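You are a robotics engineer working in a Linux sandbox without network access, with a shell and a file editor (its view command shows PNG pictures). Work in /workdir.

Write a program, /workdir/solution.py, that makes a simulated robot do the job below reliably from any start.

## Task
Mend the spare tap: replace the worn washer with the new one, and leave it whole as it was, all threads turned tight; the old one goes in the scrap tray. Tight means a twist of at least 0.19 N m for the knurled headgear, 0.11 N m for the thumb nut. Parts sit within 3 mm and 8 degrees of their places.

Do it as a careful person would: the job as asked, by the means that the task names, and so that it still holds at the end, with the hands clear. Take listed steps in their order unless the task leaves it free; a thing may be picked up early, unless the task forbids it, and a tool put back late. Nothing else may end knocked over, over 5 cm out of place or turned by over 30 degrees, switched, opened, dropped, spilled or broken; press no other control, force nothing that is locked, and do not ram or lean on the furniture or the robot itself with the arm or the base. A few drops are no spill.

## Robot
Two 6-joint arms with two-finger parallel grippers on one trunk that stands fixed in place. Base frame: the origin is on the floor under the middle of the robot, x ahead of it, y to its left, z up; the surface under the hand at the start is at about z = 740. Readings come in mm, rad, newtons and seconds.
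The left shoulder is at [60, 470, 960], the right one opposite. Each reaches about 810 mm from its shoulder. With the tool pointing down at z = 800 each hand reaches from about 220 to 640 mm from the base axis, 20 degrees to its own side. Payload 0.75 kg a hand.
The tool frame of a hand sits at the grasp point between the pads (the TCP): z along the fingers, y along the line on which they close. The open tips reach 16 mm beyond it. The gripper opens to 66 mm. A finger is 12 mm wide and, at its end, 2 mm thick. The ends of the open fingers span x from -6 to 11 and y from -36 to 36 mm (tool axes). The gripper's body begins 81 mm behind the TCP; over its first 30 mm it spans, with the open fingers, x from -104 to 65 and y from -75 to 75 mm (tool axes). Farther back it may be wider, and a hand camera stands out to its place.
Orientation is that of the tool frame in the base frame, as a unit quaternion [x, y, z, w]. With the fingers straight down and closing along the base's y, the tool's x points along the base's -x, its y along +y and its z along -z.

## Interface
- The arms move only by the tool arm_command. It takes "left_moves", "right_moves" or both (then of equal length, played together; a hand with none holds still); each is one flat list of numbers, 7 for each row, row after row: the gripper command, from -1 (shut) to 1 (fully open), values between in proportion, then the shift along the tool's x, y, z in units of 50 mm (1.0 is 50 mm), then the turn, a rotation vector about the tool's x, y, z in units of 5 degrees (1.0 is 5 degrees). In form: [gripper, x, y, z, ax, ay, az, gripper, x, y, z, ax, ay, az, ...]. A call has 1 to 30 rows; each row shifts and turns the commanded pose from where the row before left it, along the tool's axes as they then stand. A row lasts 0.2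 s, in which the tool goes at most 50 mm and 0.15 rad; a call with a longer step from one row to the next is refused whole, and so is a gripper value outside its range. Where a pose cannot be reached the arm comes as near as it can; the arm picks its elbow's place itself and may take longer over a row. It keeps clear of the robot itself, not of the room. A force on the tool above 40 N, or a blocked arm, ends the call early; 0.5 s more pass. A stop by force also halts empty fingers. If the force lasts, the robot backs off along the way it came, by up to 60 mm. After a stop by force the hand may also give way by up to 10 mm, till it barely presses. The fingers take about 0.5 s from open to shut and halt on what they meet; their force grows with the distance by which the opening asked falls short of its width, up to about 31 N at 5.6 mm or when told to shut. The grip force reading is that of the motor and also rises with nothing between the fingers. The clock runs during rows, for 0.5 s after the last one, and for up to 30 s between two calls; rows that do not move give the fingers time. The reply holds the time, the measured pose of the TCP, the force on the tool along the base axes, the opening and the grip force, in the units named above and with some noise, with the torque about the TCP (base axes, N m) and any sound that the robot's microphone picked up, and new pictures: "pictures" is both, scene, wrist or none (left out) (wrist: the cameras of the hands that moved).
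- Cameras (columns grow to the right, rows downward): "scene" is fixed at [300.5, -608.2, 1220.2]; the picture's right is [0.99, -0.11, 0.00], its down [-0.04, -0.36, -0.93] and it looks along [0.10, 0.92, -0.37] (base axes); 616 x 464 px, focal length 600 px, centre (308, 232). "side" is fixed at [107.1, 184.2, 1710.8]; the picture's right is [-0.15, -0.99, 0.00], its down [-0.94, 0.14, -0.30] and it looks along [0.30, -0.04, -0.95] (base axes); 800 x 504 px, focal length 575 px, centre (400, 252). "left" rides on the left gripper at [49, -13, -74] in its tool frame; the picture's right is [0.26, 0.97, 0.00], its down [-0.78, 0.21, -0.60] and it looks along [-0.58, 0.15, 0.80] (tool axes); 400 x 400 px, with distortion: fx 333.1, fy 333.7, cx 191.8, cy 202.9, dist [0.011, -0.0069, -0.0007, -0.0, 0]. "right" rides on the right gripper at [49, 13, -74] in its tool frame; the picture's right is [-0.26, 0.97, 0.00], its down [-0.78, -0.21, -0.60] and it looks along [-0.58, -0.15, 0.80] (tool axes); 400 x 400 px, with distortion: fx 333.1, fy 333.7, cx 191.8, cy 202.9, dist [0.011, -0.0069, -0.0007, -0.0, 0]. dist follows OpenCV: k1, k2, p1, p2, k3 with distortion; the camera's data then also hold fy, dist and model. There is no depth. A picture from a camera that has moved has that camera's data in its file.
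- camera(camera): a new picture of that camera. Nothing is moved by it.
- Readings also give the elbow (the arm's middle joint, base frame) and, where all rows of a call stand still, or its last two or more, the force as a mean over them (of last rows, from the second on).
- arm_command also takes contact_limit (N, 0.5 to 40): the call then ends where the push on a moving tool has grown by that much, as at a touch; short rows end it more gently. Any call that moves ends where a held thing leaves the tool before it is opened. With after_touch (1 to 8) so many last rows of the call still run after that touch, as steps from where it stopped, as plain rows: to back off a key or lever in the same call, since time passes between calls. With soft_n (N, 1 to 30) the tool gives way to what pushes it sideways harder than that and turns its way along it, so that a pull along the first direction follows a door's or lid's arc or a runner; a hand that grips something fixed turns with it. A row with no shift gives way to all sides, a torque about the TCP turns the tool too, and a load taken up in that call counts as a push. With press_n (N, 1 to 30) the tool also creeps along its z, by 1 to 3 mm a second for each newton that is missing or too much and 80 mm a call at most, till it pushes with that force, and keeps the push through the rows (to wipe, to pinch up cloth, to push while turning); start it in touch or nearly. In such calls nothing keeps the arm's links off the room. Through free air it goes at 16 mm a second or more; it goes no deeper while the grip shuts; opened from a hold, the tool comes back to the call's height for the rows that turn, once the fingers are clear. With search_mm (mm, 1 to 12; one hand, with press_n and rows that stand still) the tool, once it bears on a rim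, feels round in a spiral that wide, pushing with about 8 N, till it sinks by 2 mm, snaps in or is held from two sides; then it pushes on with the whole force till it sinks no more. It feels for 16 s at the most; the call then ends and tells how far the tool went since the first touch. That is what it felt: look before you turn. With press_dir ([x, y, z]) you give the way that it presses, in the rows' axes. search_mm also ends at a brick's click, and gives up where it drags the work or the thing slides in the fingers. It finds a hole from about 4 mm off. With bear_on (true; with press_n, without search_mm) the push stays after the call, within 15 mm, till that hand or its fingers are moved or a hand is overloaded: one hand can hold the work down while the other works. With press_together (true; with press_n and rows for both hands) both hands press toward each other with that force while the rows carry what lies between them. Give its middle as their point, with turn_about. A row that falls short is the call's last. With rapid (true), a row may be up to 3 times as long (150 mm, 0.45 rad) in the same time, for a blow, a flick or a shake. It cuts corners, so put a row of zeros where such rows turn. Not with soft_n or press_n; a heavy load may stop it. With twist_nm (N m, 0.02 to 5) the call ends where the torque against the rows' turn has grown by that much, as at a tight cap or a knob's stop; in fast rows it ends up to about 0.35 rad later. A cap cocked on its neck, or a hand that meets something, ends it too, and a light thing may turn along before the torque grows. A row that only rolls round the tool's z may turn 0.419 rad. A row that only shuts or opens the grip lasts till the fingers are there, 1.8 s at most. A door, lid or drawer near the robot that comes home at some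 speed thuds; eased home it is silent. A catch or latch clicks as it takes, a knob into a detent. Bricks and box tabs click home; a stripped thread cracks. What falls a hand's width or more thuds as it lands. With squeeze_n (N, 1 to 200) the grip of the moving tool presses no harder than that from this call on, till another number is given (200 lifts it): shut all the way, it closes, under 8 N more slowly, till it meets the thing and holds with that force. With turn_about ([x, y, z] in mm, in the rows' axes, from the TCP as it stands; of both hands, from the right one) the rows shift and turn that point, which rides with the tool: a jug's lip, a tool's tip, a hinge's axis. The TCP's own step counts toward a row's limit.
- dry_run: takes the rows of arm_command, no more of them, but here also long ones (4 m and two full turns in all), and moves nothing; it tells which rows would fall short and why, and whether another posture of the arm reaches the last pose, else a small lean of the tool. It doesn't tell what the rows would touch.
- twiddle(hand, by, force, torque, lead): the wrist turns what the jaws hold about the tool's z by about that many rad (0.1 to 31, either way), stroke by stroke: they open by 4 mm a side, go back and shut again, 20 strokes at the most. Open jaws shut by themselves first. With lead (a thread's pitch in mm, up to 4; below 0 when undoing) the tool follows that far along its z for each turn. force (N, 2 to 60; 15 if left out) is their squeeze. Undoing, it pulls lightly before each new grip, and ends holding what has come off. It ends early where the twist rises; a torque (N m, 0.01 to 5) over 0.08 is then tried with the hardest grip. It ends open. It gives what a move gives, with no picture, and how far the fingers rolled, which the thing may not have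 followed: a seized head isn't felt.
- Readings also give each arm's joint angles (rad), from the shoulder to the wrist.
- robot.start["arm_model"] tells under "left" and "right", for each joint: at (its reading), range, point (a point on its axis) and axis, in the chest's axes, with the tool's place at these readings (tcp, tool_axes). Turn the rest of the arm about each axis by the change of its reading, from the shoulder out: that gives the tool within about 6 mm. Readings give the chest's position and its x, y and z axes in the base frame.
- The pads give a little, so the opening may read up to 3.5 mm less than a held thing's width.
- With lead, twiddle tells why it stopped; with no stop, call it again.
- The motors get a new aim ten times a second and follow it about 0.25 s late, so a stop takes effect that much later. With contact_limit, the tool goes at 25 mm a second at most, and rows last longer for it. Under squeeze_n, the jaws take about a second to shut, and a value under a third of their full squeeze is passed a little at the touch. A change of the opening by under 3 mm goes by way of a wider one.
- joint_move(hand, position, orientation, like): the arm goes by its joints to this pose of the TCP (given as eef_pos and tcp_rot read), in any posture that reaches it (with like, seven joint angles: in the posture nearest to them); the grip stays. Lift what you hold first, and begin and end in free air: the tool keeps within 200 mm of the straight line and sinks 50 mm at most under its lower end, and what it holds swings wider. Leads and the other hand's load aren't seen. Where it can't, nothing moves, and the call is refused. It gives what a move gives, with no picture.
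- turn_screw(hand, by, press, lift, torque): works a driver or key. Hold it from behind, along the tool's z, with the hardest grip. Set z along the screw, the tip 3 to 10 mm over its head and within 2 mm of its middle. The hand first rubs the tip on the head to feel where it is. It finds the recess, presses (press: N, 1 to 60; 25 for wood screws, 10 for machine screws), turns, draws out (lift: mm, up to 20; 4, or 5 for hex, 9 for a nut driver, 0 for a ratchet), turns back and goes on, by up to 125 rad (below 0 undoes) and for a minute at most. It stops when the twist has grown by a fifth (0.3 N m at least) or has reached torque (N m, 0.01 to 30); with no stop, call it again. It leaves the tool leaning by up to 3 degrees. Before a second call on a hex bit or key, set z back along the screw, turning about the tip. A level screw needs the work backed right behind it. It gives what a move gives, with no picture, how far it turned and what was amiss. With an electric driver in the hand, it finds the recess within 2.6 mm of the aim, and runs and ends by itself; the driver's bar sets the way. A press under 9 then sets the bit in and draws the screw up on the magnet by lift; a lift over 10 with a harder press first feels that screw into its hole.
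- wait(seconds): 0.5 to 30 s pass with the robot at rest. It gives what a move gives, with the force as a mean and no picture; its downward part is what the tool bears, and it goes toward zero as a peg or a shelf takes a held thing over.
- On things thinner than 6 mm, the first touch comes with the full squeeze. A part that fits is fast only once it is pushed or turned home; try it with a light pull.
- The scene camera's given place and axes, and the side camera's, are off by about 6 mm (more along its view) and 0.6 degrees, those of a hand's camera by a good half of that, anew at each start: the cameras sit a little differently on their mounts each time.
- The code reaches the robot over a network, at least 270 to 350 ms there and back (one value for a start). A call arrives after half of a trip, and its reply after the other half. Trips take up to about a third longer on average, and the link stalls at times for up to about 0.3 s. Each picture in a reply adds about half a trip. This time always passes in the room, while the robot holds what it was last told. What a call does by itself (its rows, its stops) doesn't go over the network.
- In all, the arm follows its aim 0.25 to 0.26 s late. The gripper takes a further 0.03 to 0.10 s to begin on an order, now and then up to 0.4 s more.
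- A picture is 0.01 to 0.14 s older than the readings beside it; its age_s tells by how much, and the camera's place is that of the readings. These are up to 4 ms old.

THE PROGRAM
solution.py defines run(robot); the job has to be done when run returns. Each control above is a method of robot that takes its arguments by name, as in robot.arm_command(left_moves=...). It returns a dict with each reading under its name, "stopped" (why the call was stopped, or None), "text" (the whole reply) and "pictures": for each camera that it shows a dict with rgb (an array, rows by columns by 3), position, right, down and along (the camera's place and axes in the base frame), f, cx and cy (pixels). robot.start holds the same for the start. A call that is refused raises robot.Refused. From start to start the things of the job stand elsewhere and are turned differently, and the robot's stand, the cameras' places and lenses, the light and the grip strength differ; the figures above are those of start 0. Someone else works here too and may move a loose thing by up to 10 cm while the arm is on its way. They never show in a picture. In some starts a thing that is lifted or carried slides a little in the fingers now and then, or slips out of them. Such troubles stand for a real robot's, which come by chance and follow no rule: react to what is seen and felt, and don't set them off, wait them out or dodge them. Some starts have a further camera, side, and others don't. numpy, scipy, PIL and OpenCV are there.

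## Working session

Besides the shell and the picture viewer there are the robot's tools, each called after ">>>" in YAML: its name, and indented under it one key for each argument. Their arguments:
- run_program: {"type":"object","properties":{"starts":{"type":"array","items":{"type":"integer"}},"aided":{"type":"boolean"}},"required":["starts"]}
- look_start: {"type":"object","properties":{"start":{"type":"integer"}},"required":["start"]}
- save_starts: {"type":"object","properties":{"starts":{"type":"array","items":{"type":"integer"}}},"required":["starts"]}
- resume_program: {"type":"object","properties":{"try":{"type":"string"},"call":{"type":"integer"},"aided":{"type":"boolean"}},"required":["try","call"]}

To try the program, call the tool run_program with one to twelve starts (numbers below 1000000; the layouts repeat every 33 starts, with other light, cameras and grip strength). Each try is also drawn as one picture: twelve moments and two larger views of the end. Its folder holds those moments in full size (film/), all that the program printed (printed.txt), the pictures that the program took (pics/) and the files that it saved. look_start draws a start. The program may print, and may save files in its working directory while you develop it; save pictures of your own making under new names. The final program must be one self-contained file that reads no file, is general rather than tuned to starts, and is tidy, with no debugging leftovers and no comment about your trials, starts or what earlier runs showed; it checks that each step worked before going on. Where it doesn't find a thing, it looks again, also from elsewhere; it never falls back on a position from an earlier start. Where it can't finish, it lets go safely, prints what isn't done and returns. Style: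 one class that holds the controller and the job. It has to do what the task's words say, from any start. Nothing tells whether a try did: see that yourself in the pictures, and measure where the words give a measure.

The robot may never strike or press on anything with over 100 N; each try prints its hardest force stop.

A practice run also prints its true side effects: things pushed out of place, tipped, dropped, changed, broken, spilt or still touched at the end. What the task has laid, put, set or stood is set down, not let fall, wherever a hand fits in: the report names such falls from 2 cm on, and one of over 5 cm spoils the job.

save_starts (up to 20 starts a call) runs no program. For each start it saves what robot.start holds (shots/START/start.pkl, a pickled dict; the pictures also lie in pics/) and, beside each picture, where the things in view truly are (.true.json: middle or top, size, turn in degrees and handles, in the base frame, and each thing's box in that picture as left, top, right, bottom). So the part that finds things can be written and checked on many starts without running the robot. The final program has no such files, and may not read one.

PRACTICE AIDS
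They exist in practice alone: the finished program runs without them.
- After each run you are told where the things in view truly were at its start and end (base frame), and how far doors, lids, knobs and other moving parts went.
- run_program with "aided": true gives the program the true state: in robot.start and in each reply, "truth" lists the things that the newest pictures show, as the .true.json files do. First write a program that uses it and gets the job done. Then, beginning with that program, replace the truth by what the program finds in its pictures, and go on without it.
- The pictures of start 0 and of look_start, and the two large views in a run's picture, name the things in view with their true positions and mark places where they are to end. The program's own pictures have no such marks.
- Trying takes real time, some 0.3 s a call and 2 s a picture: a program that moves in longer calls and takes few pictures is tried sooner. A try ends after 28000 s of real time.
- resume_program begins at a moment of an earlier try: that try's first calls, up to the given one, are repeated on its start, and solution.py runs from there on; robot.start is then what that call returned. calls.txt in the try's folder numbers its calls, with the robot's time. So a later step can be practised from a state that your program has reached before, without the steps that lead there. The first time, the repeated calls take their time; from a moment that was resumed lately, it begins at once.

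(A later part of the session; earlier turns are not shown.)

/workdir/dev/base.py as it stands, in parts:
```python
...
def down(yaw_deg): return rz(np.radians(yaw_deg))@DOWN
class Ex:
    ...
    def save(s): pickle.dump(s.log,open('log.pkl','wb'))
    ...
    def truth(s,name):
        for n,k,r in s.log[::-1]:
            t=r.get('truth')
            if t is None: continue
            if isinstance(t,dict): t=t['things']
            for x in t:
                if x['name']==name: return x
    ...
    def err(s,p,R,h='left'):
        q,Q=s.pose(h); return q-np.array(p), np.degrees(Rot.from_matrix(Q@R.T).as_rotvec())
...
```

View /workdir/tmp/a.png

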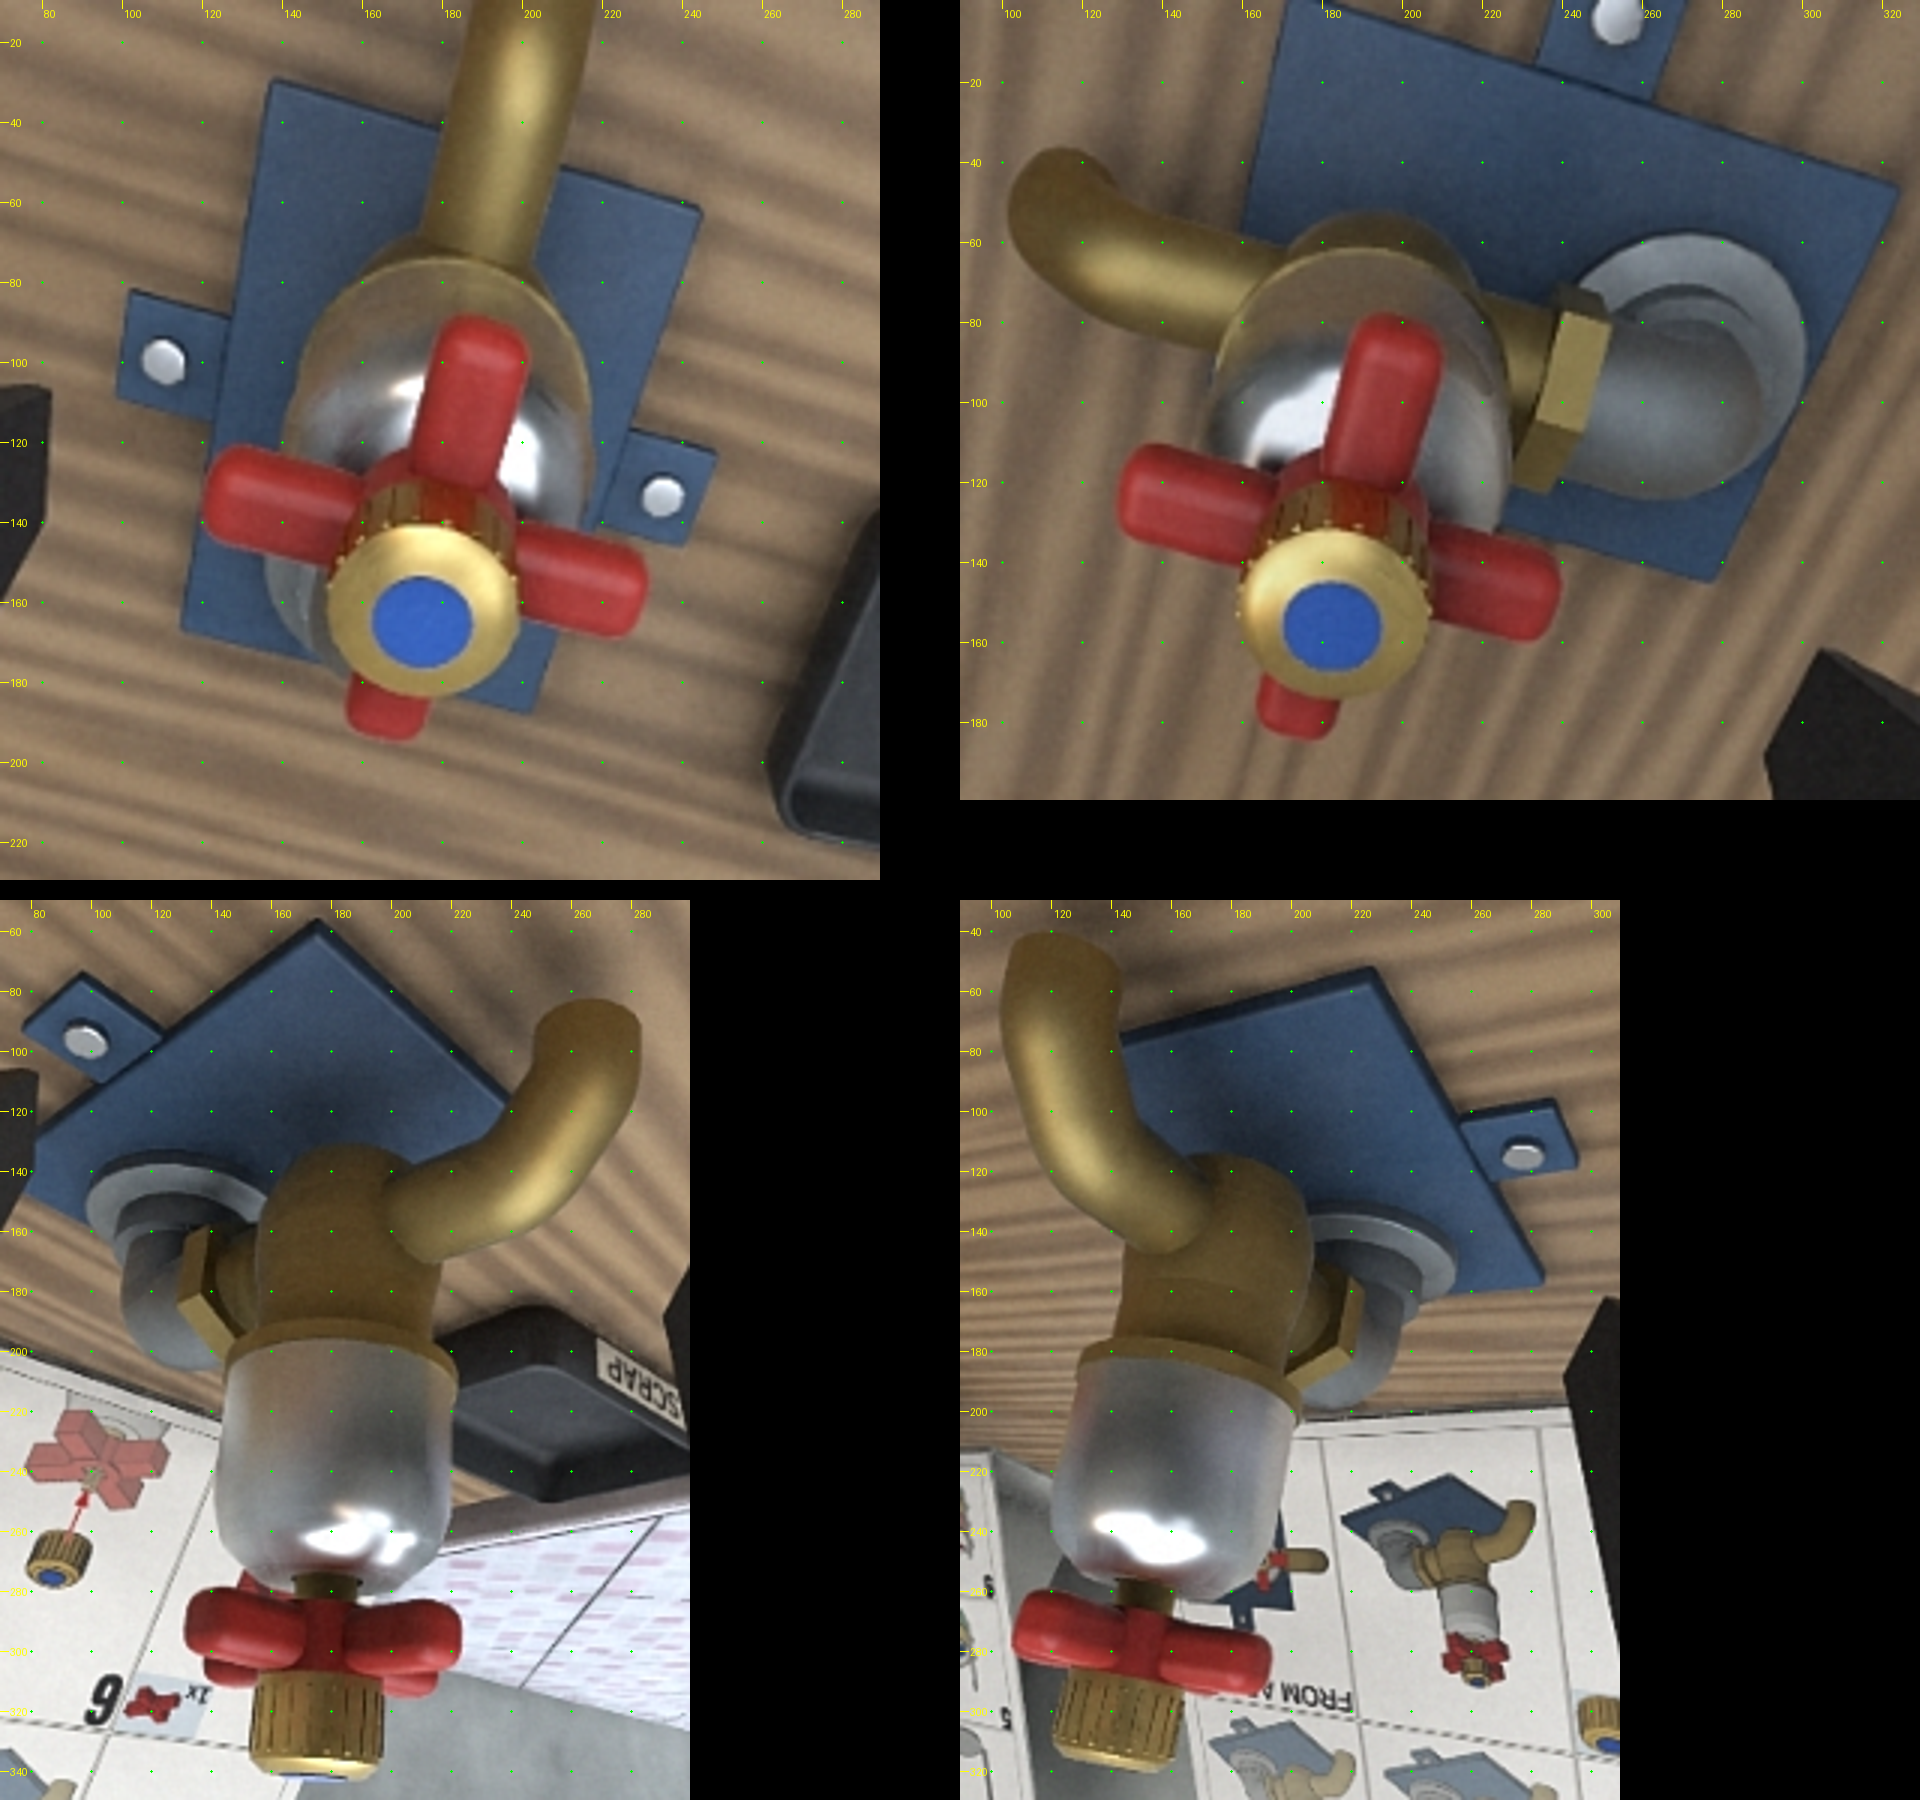

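```bash
cd /workdir; cat > dev/vis.py <<'E'
import numpy as np, cv2, pickle
from scipy.spatial.transform import Rotation as Rot
from scipy.optimize import least_squares
from scipy import ndimage as ndi
np.set_printoptions(precision=2, suppress=True, linewidth=170)
def rv(v): return Rot.from_rotvec(v).as_matrix()
def vec(R): return Rot.from_matrix(R).as_rotvec()
class View:
    def __init__(s,pic):
        s.rgb=np.asarray(pic['rgb']).astype(np.float32)
        M=np.array([pic['right'],pic['down'],pic['along']],float).T
        u,_,vt=np.linalg.svd(M); s.R=u@vt; s.p=np.array(pic['position'],float)
        s.R0=s.R.copy(); s.p0=s.p.copy()
        s.f=np.array([pic['f'],pic.get('fy',pic['f'])]); s.c=np.array([pic['cx'],pic['cy']])
        s.k=np.array(pic.get('dist',np.zeros(5)),float)
    def proj(s,X,p=None,R=None):
        p=s.p if p is None else p; R=s.R if R is None else R
        Y=(np.asarray(X,float)-p)@R; x=Y[...,0]/Y[...,2]; y=Y[...,1]/Y[...,2]
        k1,k2,p1,p2,k3=s.k; r=x*x+y*y; g=1+r*(k1+r*(k2+r*k3))
        return np.stack([x*g+2*p1*x*y+p2*(r+2*x*x), y*g+p1*(r+2*y*y)+2*p2*x*y],-1)*s.f+s.c
    def ray(s,uv):
        uv=np.asarray(uv,float); K=np.array([[s.f[0],0,s.c[0]],[0,s.f[1],s.c[1]],[0,0,1]])
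        n=cv2.undistortPoints(uv.reshape(-1,1,2),K,s.k).reshape(uv.shape)
        d=np.concatenate([n,np.ones(n.shape[:-1]+(1,))],-1)@s.R.T
        return d/np.linalg.norm(d,axis=-1,keepdims=True)
    def at(s,uv,z):
        d=s.ray(uv); return s.p+d*((z-s.p[2])/d[...,2:3])
    def sample(s,img,uv):
        return ndi.map_coordinates(img,[uv[...,1],uv[...,0]],order=1,mode='nearest')
def load(run): return pickle.load(open(f'/workdir/runs/{run}/log.pkl','rb'))
def views(L,h='left'):
    out=[]
    for i,(n,k,r) in enumerate(L):
        if h+'_eef_pos' in r: last=r
        if h in r.get('pictures',{}):
            v=View(r['pictures'][h]); v.r=last; v.i=i; v.reply=r; out.append(v)
    return out
E
cat > tmp/t1.py <<'E'
import sys; sys.path.insert(0,'dev')
from vis import *
V=views(load('005_start0'))
T=np.array([436,100,740.])
v=V[2]
print(v.p)
def dot(v):
    r,g,b=v.rgb.transpose(2,0,1); m=(b>1.6*r)&(b>1.35*g)&(b>110)
    l,n=ndi.label(m); 
    if n==0: return None
    a=ndi.sum(m,l,range(1,n+1)); k=np.argmax(a)+1
    return np.array(ndi.center_of_mass(l==k))[::-1],a[k-1]
for v in V:
    d=dot(v); print(v.i,d,v.proj(T+[0,0,153]))
v=V[2]
for uv in [(137.5,29.5),(244.5,61),(202,187),(114.5,166),(110,100),(235,133.5),(102,82),(98.5,108),(248,122),(240.5,146)]:
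    print(v.at(uv,745)-T)
E
python3 tmp/t1.py
```

```text
[ 360.5   85.4 1035.2]
0 (array([ 39.86, 250.71]), np.float64(7.0)) [-110.01   87.35]
2 (array([190.47,  67.28]), np.float64(274.0)) [184.97  55.54]
3 (array([174.99, 165.3 ]), np.float64(418.0)) [173.74 154.9 ]
4 (array([186.29, 151.33]), np.float64(824.0)) [186.78 143.94]
5 (array([203.97,  62.66]), np.float64(283.0)) [193.13  57.7 ]
6 (array([187.45, 162.39]), np.float64(418.0)) [180.3  155.93]
7 (array([196.27, 149.32]), np.float64(844.0)) [193.39 142.52]
8 (array([202.42,  54.77]), np.float64(290.0)) [192.27  58.78]
9 (array([182.62, 156.22]), np.float64(411.0)) [175.23 157.3 ]
10 (array([189.24, 150.57]), np.float64(814.0)) [183.41 147.42]
11 (array([195.82,  54.29]), np.float64(285.0)) [191.86  63.81]
12 (array([178.67, 153.09]), np.float64(410.0)) [175.41 158.31]
13 (array([193.27, 148.25]), np.float64(894.0)) [187.7  148.84]
14 (array([196.77,  55.78]), np.float64(286.0)) [186.61  59.6 ]
15 (array([182.54, 155.72]), np.float64(417.0)) [175.02 157.08]
16 (array([190.99, 149.07]), np.float64(770.0)) [184.22 145.95]
17 (array([191.11,  60.05]), np.float64(285.0)) [185.44  48.8 ]
18 (array([171.87, 163.04]), np.float64(433.0)) [170.66 152.94]
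19 (array([182.07, 145.67]), np.float64(877.0)) [183.21 138.47]
20 (array([186.99,  62.36]), np.float64(277.0)) [189.8   49.38]
21 (array([178.44, 160.34]), np.float64(413.0)) [182.88 150.84]
22 (array([196.18, 145.87]), np.float64(897.0)) [201.09 141.04]
23 (array([183.96,  57.72]), np.float64(278.0)) [193.11  51.1 ]
24 (array([179.44, 151.88]), np.float64(354.0)) [186.26 147.21]
25 (array([192.97, 149.83]), np.float64(1004.0)) [197.68 149.95]
27 (array([181.1 , 313.24]), np.float64(319.0)) [183.04 304.55]
28 (array([157.65, 326.97]), np.float64(109.0)) [171.97 321.93]
29 (array([306.65, 311.57]), np.float64(23.0)) [163.65 317.34]
30 (array([256.59, 112.03]), np.float64(78.0)) [172.07 317.53]
31 (array([ 39. , 313.5]), np.float64(30.0)) [185.47 318.03]
[-21.17 -36.84   5.  ]
[-20.48  52.18   5.  ]
[108.13  52.43   5.  ]
[105.14 -39.1    5.  ]
[ 39.71 -51.08   5.  ]
[42.42 66.    5.  ]
[ 25.94 -59.38   5.  ]
[ 49.45 -60.08   5.  ]
[28.66 73.86  5.  ]
[53.41 75.49  5.  ]
```

```bash
cd /workdir; cat > dev/ba.py <<'E'
import sys; sys.path.insert(0,'/workdir/dev')
from vis import *
NAMES='x0 x1 w h t0 t1 tw th sx sy sz sr dz dr'.split()
P0=np.array([-32,96,45,5,20,44,68,3,32,57,5,5,153,6.])
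def box_edges(x0,x1,y0,y1,h,cam,sides,n):
    out=[]
    for k,(a,b,nrm) in enumerate((((x0,y0),(x1,y0),(0,-1)),((x1,y0),(x1,y1),(1,0)),((x1,y1),(x0,y1),(0,1)),((x0,y1),(x0,y0),(-1,0)))):
        if k not in sides: continue
        a=np.array(a);b=np.array(b);nrm=np.array(nrm,float)
        z=0 if (cam[:2]-a)@nrm>0 else h
        t=np.linspace(.08,.92,n[k%2])[:,None]; X=np.c_[a+(b-a)*t,np.full(len(t),z)]
        out.append((X,np.tile(np.r_[nrm,0],(len(t),1))))
    return out
def circle(c,r,n):
    a=np.arange(n)*2*np.pi/n; N=np.c_[np.cos(a),np.sin(a),0*a]; return np.array(c)+r*N,N
def model(P,cam,dot=True):
    x0,x1,w,h,t0,t1,tw,th,sx,sy,sz,sr,dz,dr=P
    E=box_edges(x0,x1,-w,w,h,cam,(0,1,2,3),(40,30))+box_edges(t0,t1,w,tw,th,cam,(1,2,3),(6,5))+box_edges(t0,t1,-tw,-w,th,cam,(0,1,3),(6,5))
    kind=[0]*len(E)
    E+=[circle((sx,sy,sz),sr,12),circle((sx,-sy,sz),sr,12)]; kind+=[1,1]
    if dot: E+=[circle((0,0,dz),dr,24)]; kind+=[2]
    return np.vstack([e[0] for e in E]),np.vstack([e[1] for e in E]),np.concatenate([[k]*len(e[0]) for k,e in zip(kind,E)])
def measure(v,T,P,W,dot=True):
    X,N,kind=model(P,v.p-T,dot); X=X+T
    u=v.proj(X); tang=v.proj(X+np.cross([0,0,1.],N))-u; tang/=np.linalg.norm(tang,axis=1,keepdims=True)
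    n=np.c_[-tang[:,1],tang[:,0]]; n*=np.sign(((v.proj(X+N)-u)*n).sum(1))[:,None]
    s=np.arange(-W-3,W+3.01,.5); S=u[:,None]+n[:,None]*s[None,:,None]
    im=cv2.GaussianBlur(v.rgb,(0,0),.7)
    r,g,b=[v.sample(im[...,c],S) for c in range(3)]
    f=np.where((kind==1)[:,None],r,b-r)
    d=-(f[:,2:]-f[:,:-2]); d=np.pad(d,((0,0),(1,1)))
    blue=(b>1.25*r)&(b>1.08*g); wood=(r>1.2*b)&(r<2.1*b)&(g>.65*r)
    bi=np.roll(blue,5,1); wo=np.roll(wood,-5,1); bo=np.roll(blue,-5,1); br=np.roll(r>1.05*b,-5,1)
    ok=np.where((kind==0)[:,None],bi&wo,np.where((kind==1)[:,None],bo&(np.roll(r,5,1)>110),bi&br))
    ok[:,:6]=ok[:,-6:]=False
    ok&=(S>2).all(-1)&(S<397).all(-1)
    ok&=(d>=np.roll(d,1,1))&(d>=np.roll(d,-1,1))
    dd=np.where(ok,d,0); k=dd.argmax(1); i=np.arange(len(k)); good=dd[i,k]>8
    k=np.clip(k,1,len(s)-2); a,b_,c=d[i,k-1],d[i,k],d[i,k+1]
    off=s[k]+.5*np.clip((a-c)/(2*(a-2*b_+c)-1e-9),-1,1)
    return np.nonzero(good)[0],(u+n*off[:,None])[good],n[good]
def fit(v,T,P,dot=True,widths=(18,10,5,3,2)):
    for W in widths:
        idx,uv,n=measure(v,T,P,W,dot); X=model(P,v.p-T,dot)[0][idx]+T
        if len(idx)<20: return None
        p,R=v.p.copy(),v.R.copy()
        def res(x): return np.r_[((v.proj(X,p+x[:3],rv(x[3:]/200)@R)-uv)*n).sum(1),(p+x[:3]-v.p0)/30,vec(rv(x[3:]/200)@R@v.R0.T)/.15]
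        s=least_squares(res,np.zeros(6),loss='soft_l1',f_scale=W/6)
        v.p=p+s.x[:3]; v.R=rv(s.x[3:]/200)@R
    v.m=(idx,uv,n); e=s.fun[:-6]
    return len(idx),np.sqrt(np.mean(e**2)),np.median(abs(e))
def draw(v,T,P,sc=3):
    im=cv2.resize(v.rgb.astype(np.uint8),None,fx=sc,fy=sc,interpolation=cv2.INTER_CUBIC)
    for u in v.proj(model(P,v.p-T)[0]+T): cv2.circle(im,tuple(((u+.5)*sc).astype(int)),1,(255,255,0),-1)
    for u in v.m[1]: cv2.circle(im,tuple(((u+.5)*sc).astype(int)),1,(0,255,0),-1)
    return im
if __name__=='__main__':
    V=views(load('005_start0'))[1:]; T=np.array([436,100,740.]); P=P0.copy()
    for it in range(3):
        G=[v for v in V if (q:=fit(v,T,P,widths=(18,10,5,3) if it==0 else (4,2))) and q[0]>60]
        free=[i for i,n in enumerate(NAMES) if n!='dz']
        def res(x):
            Q=P.copy(); Q[free]+=x[:len(free)]; out=[]
            for k,v in enumerate(G):
                y=x[len(free)+6*k:][:6]; idx,uv,n=v.m
                out.append(((v.proj(model(Q,v.p-T)[0][idx]+T,v.p+y[:3],rv(y[3:]/200)@v.R)-uv)*n).sum(1))
            return np.concatenate(out)
        from scipy.sparse import lil_matrix
        sp=lil_matrix((sum(len(v.m[0]) for v in G),len(free)+6*len(G))); sp[:,:len(free)]=1; o=0
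        for k,v in enumerate(G): sp[o:o+len(v.m[0]),len(free)+6*k:len(free)+6*k+6]=1; o+=len(v.m[0])
        s=least_squares(res,np.zeros(sp.shape[1]),loss='soft_l1',f_scale=.3,jac_sparsity=sp,x_scale='jac',max_nfev=40,tr_options=dict(atol=1e-10,btol=1e-10))
        P[free]+=s.x[:len(free)]
        for k,v in enumerate(G): y=s.x[len(free)+6*k:][:6]; v.p=v.p+y[:3]; v.R=rv(y[3:]/200)@v.R
        print(len(G),dict(zip(NAMES,P.round(2).tolist())),np.median(abs(s.fun)))
    for v in V:
        q=fit(v,T,P,widths=(3,2)); E=v.R@v.R0.T; tcp=np.array(v.r['left_eef_pos']); Rt=Rot.from_quat(v.r['left_tcp_rot']).as_matrix()
        print(v.i,np.array(q),'dcam',v.p-v.p0,'dtcp',v.p+E@(tcp-v.p0)-tcp,'rot',np.degrees(vec(E)),'tool',np.degrees(Rt.T@vec(E)),np.array(v.r['left_joint angles']))
    np.save('/workdir/tmp/P.npy',P)
E
time python3 dev/ba.py
```

```text
28 {'x0': -30.41, 'x1': 96.15, 'w': 45.49, 'h': 2.61, 't0': 18.11, 't1': 42.43, 'tw': 67.82, 'th': 1.12, 'sx': 30.37, 'sy': 57.83, 'sz': 4.42, 'sr': 4.4, 'dz': 153.0, 'dr': 6.07} 0.09939284565307588
28 {'x0': -30.24, 'x1': 95.97, 'w': 45.37, 'h': 3.06, 't0': 18.23, 't1': 42.36, 'tw': 67.64, 'th': 1.55, 'sx': 30.36, 'sy': 57.69, 'sz': 4.59, 'sr': 4.5, 'dz': 153.0, 'dr': 6.06} 0.08407589673840996
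28 {'x0': -30.26, 'x1': 95.97, 'w': 45.38, 'h': 3.04, 't0': 18.22, 't1': 42.36, 'tw': 67.65, 'th': 1.54, 'sx': 30.33, 'sy': 57.69, 'sz': 4.61, 'sr': 4.49, 'dz': 153.0, 'dr': 6.06} 0.08284324706781489
2 [163.     0.15   0.08] dcam [1.24 3.8  1.61] dtcp [-1.12  0.52 -0.41] rot [-2.2   1.86 -0.44] tool [2.2  1.85 0.46] [ 0.78  0.71  0.    0.55 -0.01  1.89  0.78]
3 [152.     0.16   0.07] dcam [1.   2.95 1.26] dtcp [-1.9   0.52 -0.96] rot [-2.22  2.08  0.63] tool [ 2.22  2.1  -0.56] [ 0.82  0.57  0.    1.06 -0.01  1.53  0.82]
4 [142.     0.17   0.07] dcam [1.78 3.17 0.53] dtcp [-1.07  0.76 -1.67] rot [-2.29  2.02  0.75] tool [ 2.28  2.04 -0.72] [ 0.78  0.65  0.    1.04 -0.01  1.46  0.79]
5 [149.     0.16   0.1 ] dcam [1.65 3.57 0.26] dtcp [-1.06  0.63 -0.26] rot [-1.98  1.9  -0.46] tool [ 2.74 -0.04  0.47] [ 0.78  0.73  0.    0.52 -0.01  1.9  -0.  ]
6 [130.     0.14   0.06] dcam [ 0.54  2.85 -0.68] dtcp [-1.95  0.58 -1.28] rot [-2.02  2.06  0.58] tool [ 2.9   0.03 -0.53] [ 0.78  0.54  0.    1.12 -0.    1.5  -0.  ]
7 [114.     0.16   0.06] dcam [ 1.23  3.16 -1.02] dtcp [-1.12  1.08 -1.65] rot [-2.    2.03  0.76] tool [ 2.86  0.03 -0.73] [ 0.78  0.65  0.    1.04 -0.01  1.45 -0.01]
8 [92.    0.34  0.09] dcam [ 1.88  3.56 -0.29] dtcp [-0.79  1.1   0.89] rot [-1.84  1.84 -0.3 ] tool [ 1.84 -1.83  0.32] [ 0.78  0.72  0.    0.53 -0.01  1.9  -0.79]
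9 [117.     0.17   0.1 ] dcam [ 0.35  3.04 -2.51] dtcp [-1.48  0.67 -1.26] rot [-1.89  1.79  0.62] tool [ 1.79 -1.9  -0.57] [ 0.74  0.58  0.    1.05 -0.01  1.53 -0.83]
10 [70.    0.11  0.06] dcam [ 0.41  3.12 -3.04] dtcp [-1.23  0.89 -1.85] rot [-1.85  1.83  0.89] tool [ 1.84 -1.85 -0.85] [ 0.77  0.66  0.    1.04 -0.01  1.46 -0.8 ]
11 [77.    0.41  0.09] dcam [ 1.47  3.02 -0.6 ] dtcp [-0.88  1.1   1.35] rot [-1.68  1.47 -0.58] tool [-0.12 -2.23  0.6 ] [ 0.77  0.73  0.    0.53 -0.01  1.9  -1.57]
12 [100.     0.16   0.08] dcam [ 0.53  3.54 -3.17] dtcp [-1.1   0.87 -1.04] rot [-1.92  1.47  0.38] tool [-0.31 -2.4  -0.33] [ 0.72  0.68  0.    0.89 -0.01  1.6  -1.63]
13 [67.    0.14  0.06] dcam [ 0.15  3.72 -3.44] dtcp [-1.29  1.07 -1.37] rot [-1.77  1.55  0.76] tool [-0.15 -2.36 -0.74] [ 0.78  0.67  0.    1.03 -0.01  1.45 -1.58]
14 [97.    0.31  0.08] dcam [ 1.74  3.58 -0.34] dtcp [-0.95  1.14  0.84] rot [-1.81  1.82 -0.36] tool [ 1.81 -1.81  0.38] [ 0.78  0.73  0.    0.51 -0.01  1.9  -0.8 ]
15 [116.     0.17   0.09] dcam [ 0.36  3.09 -2.2 ] dtcp [-1.52  0.7  -0.96] rot [-1.9   1.79  0.56] tool [ 1.8  -1.91 -0.51] [ 0.74  0.58  0.    1.05 -0.01  1.53 -0.83]
16 [72.    0.12  0.06] dcam [ 0.11  3.14 -3.02] dtcp [-1.53  0.87 -1.81] rot [-1.87  1.83  0.88] tool [ 1.83 -1.88 -0.86] [ 0.77  0.65  0.    1.04 -0.01  1.46 -0.8 ]
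17 [155.     0.17   0.08] dcam [1.54 3.93 1.71] dtcp [-0.79  0.54 -0.31] rot [-2.22  1.84 -0.52] tool [2.22 1.83 0.56] [ 0.77  0.74  0.    0.49 -0.01  1.92  0.77]
18 [152.     0.17   0.09] dcam [1.09 2.97 1.12] dtcp [-1.82  0.55 -1.1 ] rot [-2.21  2.07  0.64] tool [ 2.22  2.08 -0.57] [ 0.81  0.58  0.    1.06 -0.01  1.52  0.81]
19 [139.     0.15   0.07] dcam [1.75 3.34 0.29] dtcp [-1.08  0.95 -1.87] rot [-2.28  1.99  0.78] tool [ 2.28  2.   -0.74] [ 0.78  0.66  0.    1.04 -0.01  1.45  0.78]
20 [109.     0.14   0.08] dcam [0.76 3.69 2.3 ] dtcp [-1.12  0.38 -0.17] rot [-2.35  1.68 -0.47] tool [0.5  2.85 0.49] [ 0.78  0.72  0.    0.54 -0.01  1.89  1.55]
21 [118.     0.16   0.07] dcam [1.32 3.44 1.38] dtcp [-1.42  0.43 -1.2 ] rot [-2.39  1.87  0.36] tool [ 0.36  3.02 -0.31] [ 0.83  0.68  0.    0.87 -0.01  1.61  1.61]
22 [81.    0.36  0.06] dcam [1.76 4.13 0.68] dtcp [-1.11  1.12 -1.93] rot [-2.5   1.76  0.72] tool [ 0.51  3.02 -0.7 ] [ 0.78  0.68  0.    1.01 -0.01  1.46  1.57]
23 [87.    0.14  0.08] dcam [0.46 3.83 1.02] dtcp [-0.98  0.86 -0.63] rot [-2.34  1.39 -0.46] tool [-1.38  2.34  0.48] [ 0.78  0.72  0.    0.53 -0.01  1.89  2.34]
24 [97.    0.15  0.07] dcam [1.33 4.02 0.56] dtcp [-0.78  0.78 -1.08] rot [-2.42  1.52  0.11] tool [-1.53  2.41 -0.13] [ 0.81  0.78  0.    0.66 -0.01  1.7   2.38]
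25 [64.    0.12  0.05] dcam [ 1.41  4.59 -0.18] dtcp [-1.18  1.14 -1.89] rot [-2.48  1.46  0.81] tool [-1.48  2.48 -0.75] [ 0.78  0.68  0.    1.03 -0.01  1.45  2.35]
27 [130.     0.18   0.09] dcam [-0.24  2.74 -0.8 ] dtcp [-2.39  1.3  -1.53] rot [-1.82  2.05  1.31] tool [ 2.76  0.16 -1.27] [ 0.81  0.39  0.    1.51 -0.01  1.25  0.03]
28 [108.     0.26   0.17] dcam [ 0.44  2.83 -0.28] dtcp [ 0.01  3.71 -1.37] rot [-1.29  1.9   2.05] tool [ 1.45  0.46 -2.68] [ 0.83  0.17  0.    2.01 -0.04  0.62  0.07]
29 [85.    0.53  0.15] dcam [ 5.26 38.16 25.97] dtcp [ 0.21 34.06 22.2 ] rot [-5.43  7.45 -0.83] tool [ 7.79  1.52 -4.77] [ 0.83  0.14  0.    2.32 -0.75  0.05  0.79]
30 [86.    0.49  0.19] dcam [ 4.92 36.53 24.61] dtcp [ 0.17 32.68 21.21] rot [-5.1   7.02 -0.84] tool [ 7.37  1.24 -4.49] [ 0.83  0.14  0.    2.33 -0.79  0.04  0.81]
31 [46.    0.71  0.32] dcam [ 37.03 -15.81 -68.45] dtcp [ 35.35  -5.4  -50.4 ] rot [18.15  2.01  0.52] tool [-14.51  -8.48   7.15] [ 1.17  0.88  0.    0.9  -0.5   1.53  1.81]
real	0m7.802s
user	0m7.873s
sys	0m0.120s
```

```bash
cd /workdir; cat > dev/kin.py <<'E'
import numpy as np
from scipy.spatial.transform import Rotation as Rot
def rv(v): return Rot.from_rotvec(v).as_matrix()
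def vec(R): return Rot.from_matrix(R).as_rotvec()
J6=[0,1,3,4,5,6]
class Kin:
    def __init__(s,start,h='left'):
        m=start['arm_model'][h]; s.q0=np.array(m['at'])[J6]; s.pt=np.array(m['point'])[J6]+[0,0,960]
        s.ax=np.array(m['axis'])[J6]; s.ax/=np.linalg.norm(s.ax,axis=1,keepdims=True)
        s.tcp=np.array(m['tcp'])+[0,0,960]; u,_,vt=np.linalg.svd(np.array(m['tool_axes']).T); s.R=u@vt
    def fk(s,q):
        R=np.eye(3); t=np.zeros(3); A=[];Pt=[]
        for a,p,d in zip(s.ax,s.pt,q-s.q0):
            A.append(R@a); Pt.append(R@p+t); S=rv(a*d); t=t+R@(p-S@p); R=R@S
        p=R@s.tcp+t; A=np.array(A)
        return p,R@s.R,np.vstack([np.cross(A,p-np.array(Pt)).T,A.T])
    def ik(s,p,R,q):
        q=np.array(q,float)
        for i in range(30):
            a,B,J=s.fk(q); e=np.r_[p-a,vec(R@B.T)]; d=np.linalg.solve(J,e); q+=d*min(1,.4/(abs(d).max()+1e-12))
            if abs(d).max()<1e-7: break
        return q
E
cat > solution.py <<'E'
import sys; sys.path.insert(0,'/workdir/dev')
from base import *
from kin import Kin,J6
def run(robot):
    e=Ex(robot); K=Kin(robot.start)
    T=np.array(e.truth('thumb nut')['centre']); T[2]=740
    e.go([287,-150,1080],down(0),'right')
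    e.go(T+[0,0,280],down(-45))
    q=np.array(e.r['left_joint angles'])[J6]
    q=K.ik(T+[0,0,220],down(-45),q); D=[]
    def go(qq,hold=2):
        p,R,_=K.fk(qq); r=e.go(p,R,hold=hold); D.append((qq.copy(),r))
    go(q)
    for amp in [.04,.035,.03,.025,.02,.015,.01,.005,0,-.005,-.01,-.015,-.02,-.025,-.03,-.035,-.04,-.04,-.04,-.035,-.03,-.025,-.02,-.015,-.01,-.005,0,.005,.01,.015,.02,.025,.03,.035,.04,.04,.04]:
        go(q+amp*np.array([1,-1,1,2,-1,3]))
    rng=np.random.default_rng(0)
    for i in range(40):
        go(q+rng.normal(size=6)*np.array([1,1,1,2,2,3])*.015)
    pickle.dump((robot.start['arm_model'],D),open('D.pkl','wb'))
    e.save()
E
```

```text
(no output)
```

>>> run_program:
  starts: [1,2]
  aided: true

```text
start 1: the program ran to its end; ended at 121 s after 80 calls; force stops 0; side effects: none; picture: runs/006_start1/film.png
truly, at the start (base frame, mm): new washer middle [454.0, 12.0, 759.0], turned 89.0 degrees; bell cover middle [336.0, 100.0, 838.0], turned -90.0 degrees; cross handle middle [336.0, 100.0, 870.0], turned -90.0 degrees; thumb nut middle [336.0, 100.0, 885.0], turned -90.0 degrees; scrap top [391.0, 265.0, 744.0], turned -88.0 degrees; scrap tray middle [391.0, 265.0, 753.0], turned -88.0 degrees; red tin middle [291.0, -235.0, 763.0], turned 0.0 degrees; yellow tin middle [471.0, -235.0, 763.0], turned 0.0 degrees; tap leaflet middle [633.0, 81.0, 873.0], turned -101.0 degrees
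truly, at the end (base frame, mm): new washer middle [454.0, 12.0, 759.0], turned 89.0 degrees; bell cover middle [336.0, 100.0, 838.0], turned -90.0 degrees; cross handle middle [336.0, 100.0, 870.0], turned -90.0 degrees; thumb nut middle [336.0, 100.0, 885.0], turned -90.0 degrees; scrap top [391.0, 265.0, 744.0], turned -88.0 degrees; scrap tray middle [391.0, 265.0, 753.0], turned -88.0 degrees; tap leaflet middle [633.0, 81.0, 873.0], turned -101.0 degrees; red tin middle [291.0, -235.0, 763.0], turned 0.0 degrees; yellow tin middle [471.0, -235.0, 763.0], turned 0.0 degrees; rice rack middle [331.0, -375.0, 755.0], turned -90.0 degrees

start 2: the program ran to its end; ended at 120 s after 80 calls; force stops 0; side effects: none; picture: runs/006_start2/film.png
truly, at the start (base frame, mm): new washer middle [243.0, 176.0, 759.0], turned 13.0 degrees; bell cover middle [336.0, 100.0, 838.0], turned -90.0 degrees; cross handle middle [336.0, 100.0, 870.0], turned -90.0 degrees; thumb nut middle [336.0, 100.0, 885.0], turned -90.0 degrees; scrap top [391.0, 265.0, 744.0], turned -88.0 degrees; scrap tray middle [391.0, 265.0, 753.0], turned -88.0 degrees; red tin middle [291.0, -235.0, 763.0], turned 0.0 degrees; yellow tin middle [471.0, -235.0, 763.0], turned 0.0 degrees; tap leaflet middle [671.0, 48.0, 873.0], turned -89.0 degrees
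truly, at the end (base frame, mm): new washer middle [243.0, 176.0, 759.0], turned 13.0 degrees; bell cover middle [336.0, 100.0, 838.0], turned -90.0 degrees; cross handle middle [336.0, 100.0, 870.0], turned -90.0 degrees; thumb nut middle [336.0, 100.0, 885.0], turned -90.0 degrees; scrap top [391.0, 265.0, 744.0], turned -88.0 degrees; scrap tray middle [391.0, 265.0, 753.0], turned -88.0 degrees; red tin middle [291.0, -235.0, 763.0], turned 0.0 degrees; tap leaflet middle [671.0, 48.0, 873.0], turned -89.0 degrees; yellow tin middle [471.0, -235.0, 763.0], turned 0.0 degrees; rice rack middle [331.0, -375.0, 755.0], turned -90.0 degrees
```

```bash
cd /workdir; python3 -c "import matplotlib; print(matplotlib.__version__)"; cat > tools/plot.py <<'E'
import numpy as np, cv2
COL=[(255,0,0),(0,0,255),(0,150,0),(200,120,0),(150,0,200),(0,160,160),(90,90,90)]
def plot(series,title='',w=480,h=300,line=True):
    im=np.full((h,w,3),255,np.uint8)
    xs=np.concatenate([np.asarray(s[0],float) for s in series]); ys=np.concatenate([np.asarray(s[1],float) for s in series])
    x0,x1,y0,y1=xs.min(),xs.max()+1e-9,ys.min(),ys.max()+1e-9
    f=lambda x,y:(int(45+(x-x0)/(x1-x0)*(w-55)),int(h-20-(y-y0)/(y1-y0)*(h-40)))
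    for t in np.linspace(0,1,5):
        y=y0+t*(y1-y0); cv2.line(im,f(x0,y),f(x1,y),(225,225,225)); cv2.putText(im,f'{y:.3g}',(0,f(x0,y)[1]+4),0,.38,(0,0,0))
        x=x0+t*(x1-x0); cv2.putText(im,f'{x:.3g}',(f(x,y0)[0]-15,h-4),0,.38,(0,0,0))
    for k,(x,y) in enumerate(series):
        P=[f(a,b) for a,b in zip(x,y)]
        for i,p in enumerate(P):
            cv2.circle(im,p,2,COL[k%7],-1)
            if i and line: cv2.line(im,P[i-1],p,COL[k%7])
    cv2.putText(im,title,(50,14),0,.45,(0,0,0)); return im
def save(ims,cols,f='/workdir/tmp/a.png'):
    while len(ims)%cols: ims.append(np.zeros_like(ims[0]))
    cv2.imwrite(f,np.vstack([np.hstack(ims[i:i+cols]) for i in range(0,len(ims),cols)])[...,::-1])
E
cat > tmp/t2.py <<'E'
import sys; sys.path[:0]=['dev','tools']
from vis import *; from kin import *; from plot import *
S=[[] for j in range(6)]; S2=[[] for j in range(6)]
for run in ('006_start1','006_start2'):
    am,D=pickle.load(open(f'runs/{run}/D.pkl','rb')); K=Kin({'arm_model':am})
    QC=np.array([d[0] for d in D]); QR=np.array([d[1]['left_joint angles'] for d in D])[:,J6]
    Q=np.array([K.ik(np.array(r['left_eef_pos']),Rot.from_quat(r['left_tcp_rot']).as_matrix(),qc) for qc,r in D])
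    print('ik-read',1000*(Q-QR).mean(0),1000*(Q-QR).std(0),QC[0])
    for j in range(6):
        S[j].append((1000*(QC[:38,j]-QC[0,j]),1000*(QC-Q)[:38,j]))
        S2[j].append((1000*np.diff(Q[37:,j]),1000*(QC-Q)[38:,j]))
save([plot(S[j],f'j{j} cmd vs cmd-q') for j in range(6)]+[plot(S2[j],f'j{j} dq vs cmd-q',line=False) for j in range(6)],3)
E
python3 tmp/t2.py
```

```text
ik-read [ 0.13  0.31 -0.18 -0.08  0.05 -0.09] [0.67 0.85 0.96 1.01 1.18 1.07] [0.93 0.38 1.38 0.   1.38 0.14]
ik-read [ 0.05  0.15 -0.13 -0.1  -0.01  0.38] [0.71 0.87 1.09 1.1  1.25 1.07] [0.93 0.38 1.38 0.   1.38 0.14]Traceback (most recent call last):
  File "<string>", line 1, in <module>
    import matplotlib; print(matplotlib.__version__)
    ^^^^^^^^^^^^^^^^^
ModuleNotFoundError: No module named 'matplotlib'
```

View /workdir/tmp/a.png

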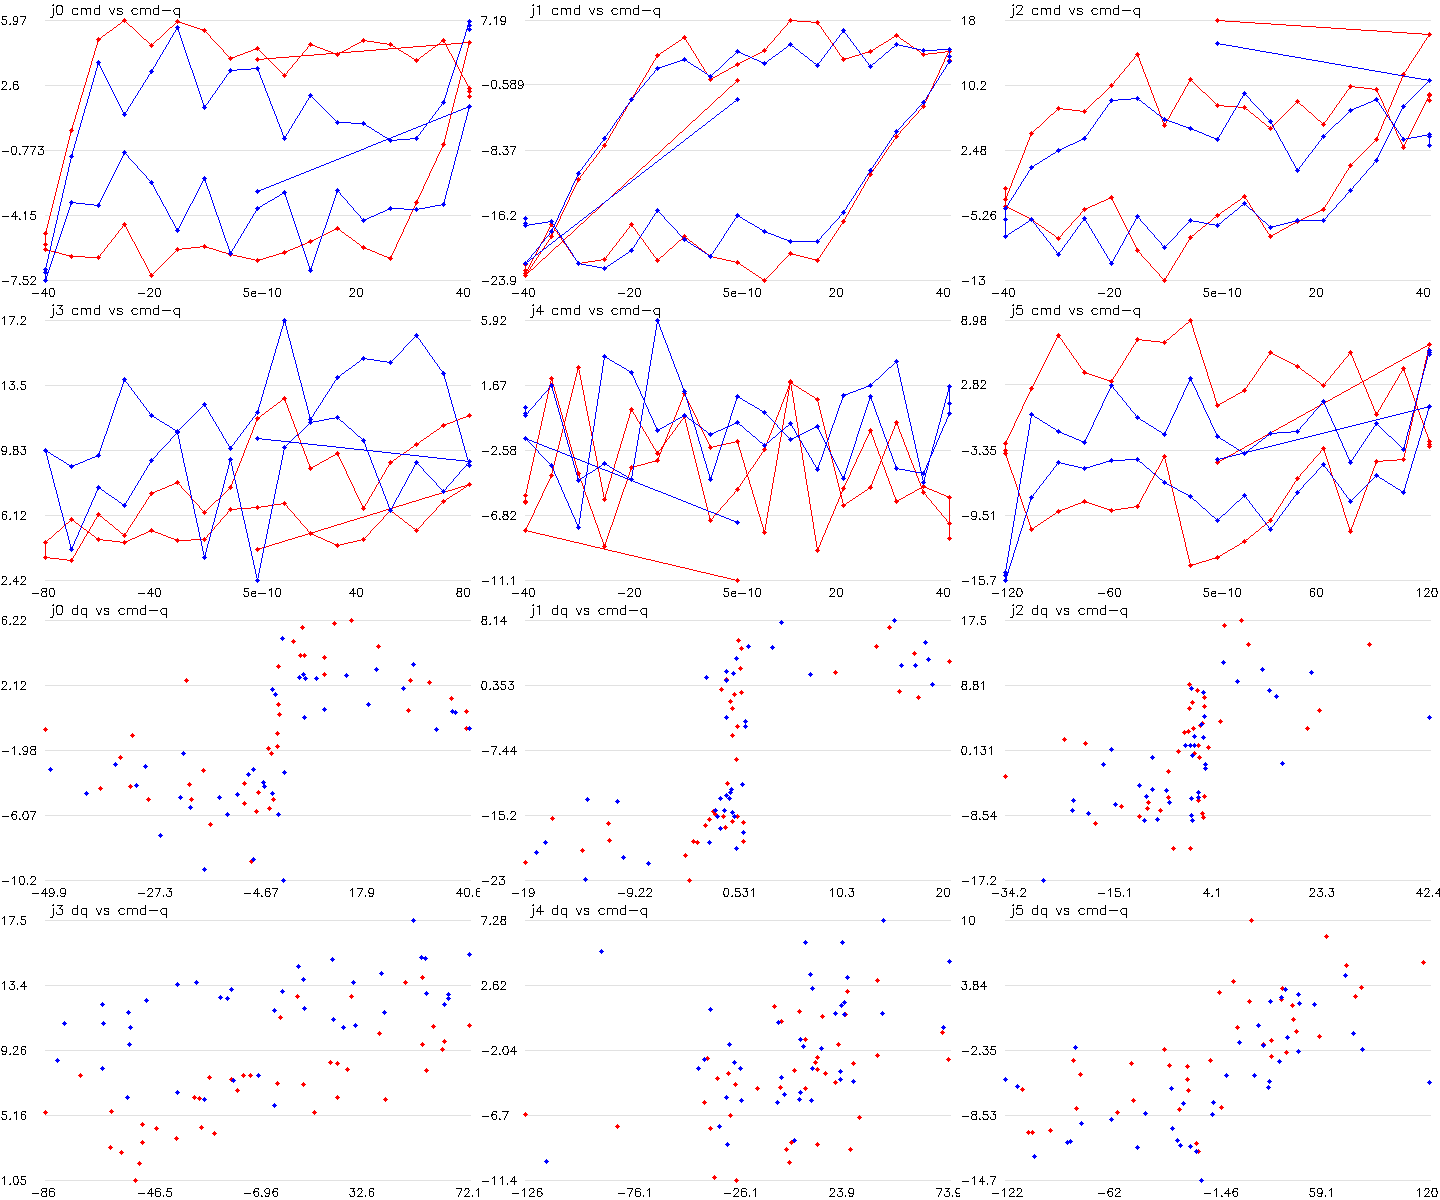

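```bash
cd /workdir; cat > solution.py <<'E'
import sys; sys.path.insert(0,'/workdir/dev')
from base import *
from kin import Kin,J6
def run(robot):
    e=Ex(robot); K=Kin(robot.start)
    T=np.array(e.truth('thumb nut')['centre']); T[2]=740
    e.go([287,-200,1100],down(0),'right')
    e.go(T+[0,0,280],down(-45))
    def shot(p,R):
        r=e.go(p,R,hold=3,pictures='wrist'); print(r['clock'],p,*e.err(p,R),r['left_joint angles'],r.get('stopped'))
    for yaw,ds in ((-45,((0,220),(70,200),(100,130),(70,260),(0,300))),(0,((0,220),(70,200),(90,130),(70,260))),(45,((0,220),(80,200),(110,110))),(90,((40,220),(110,130),(150,90),(100,220))),(0,((40,220),)),(-90,((40,220),(110,130),(140,90),(100,220))),(-150,((40,220),(90,190))),(-45,((0,190),(0,220)))):
        R=down(yaw)
        e.go(T+[0,0,250],R)
        for off,z in ds:
            shot(T+R@np.array([off,0,0.])+[0,0,z],R)
    e.save()
E
```

```text
(no output)
```

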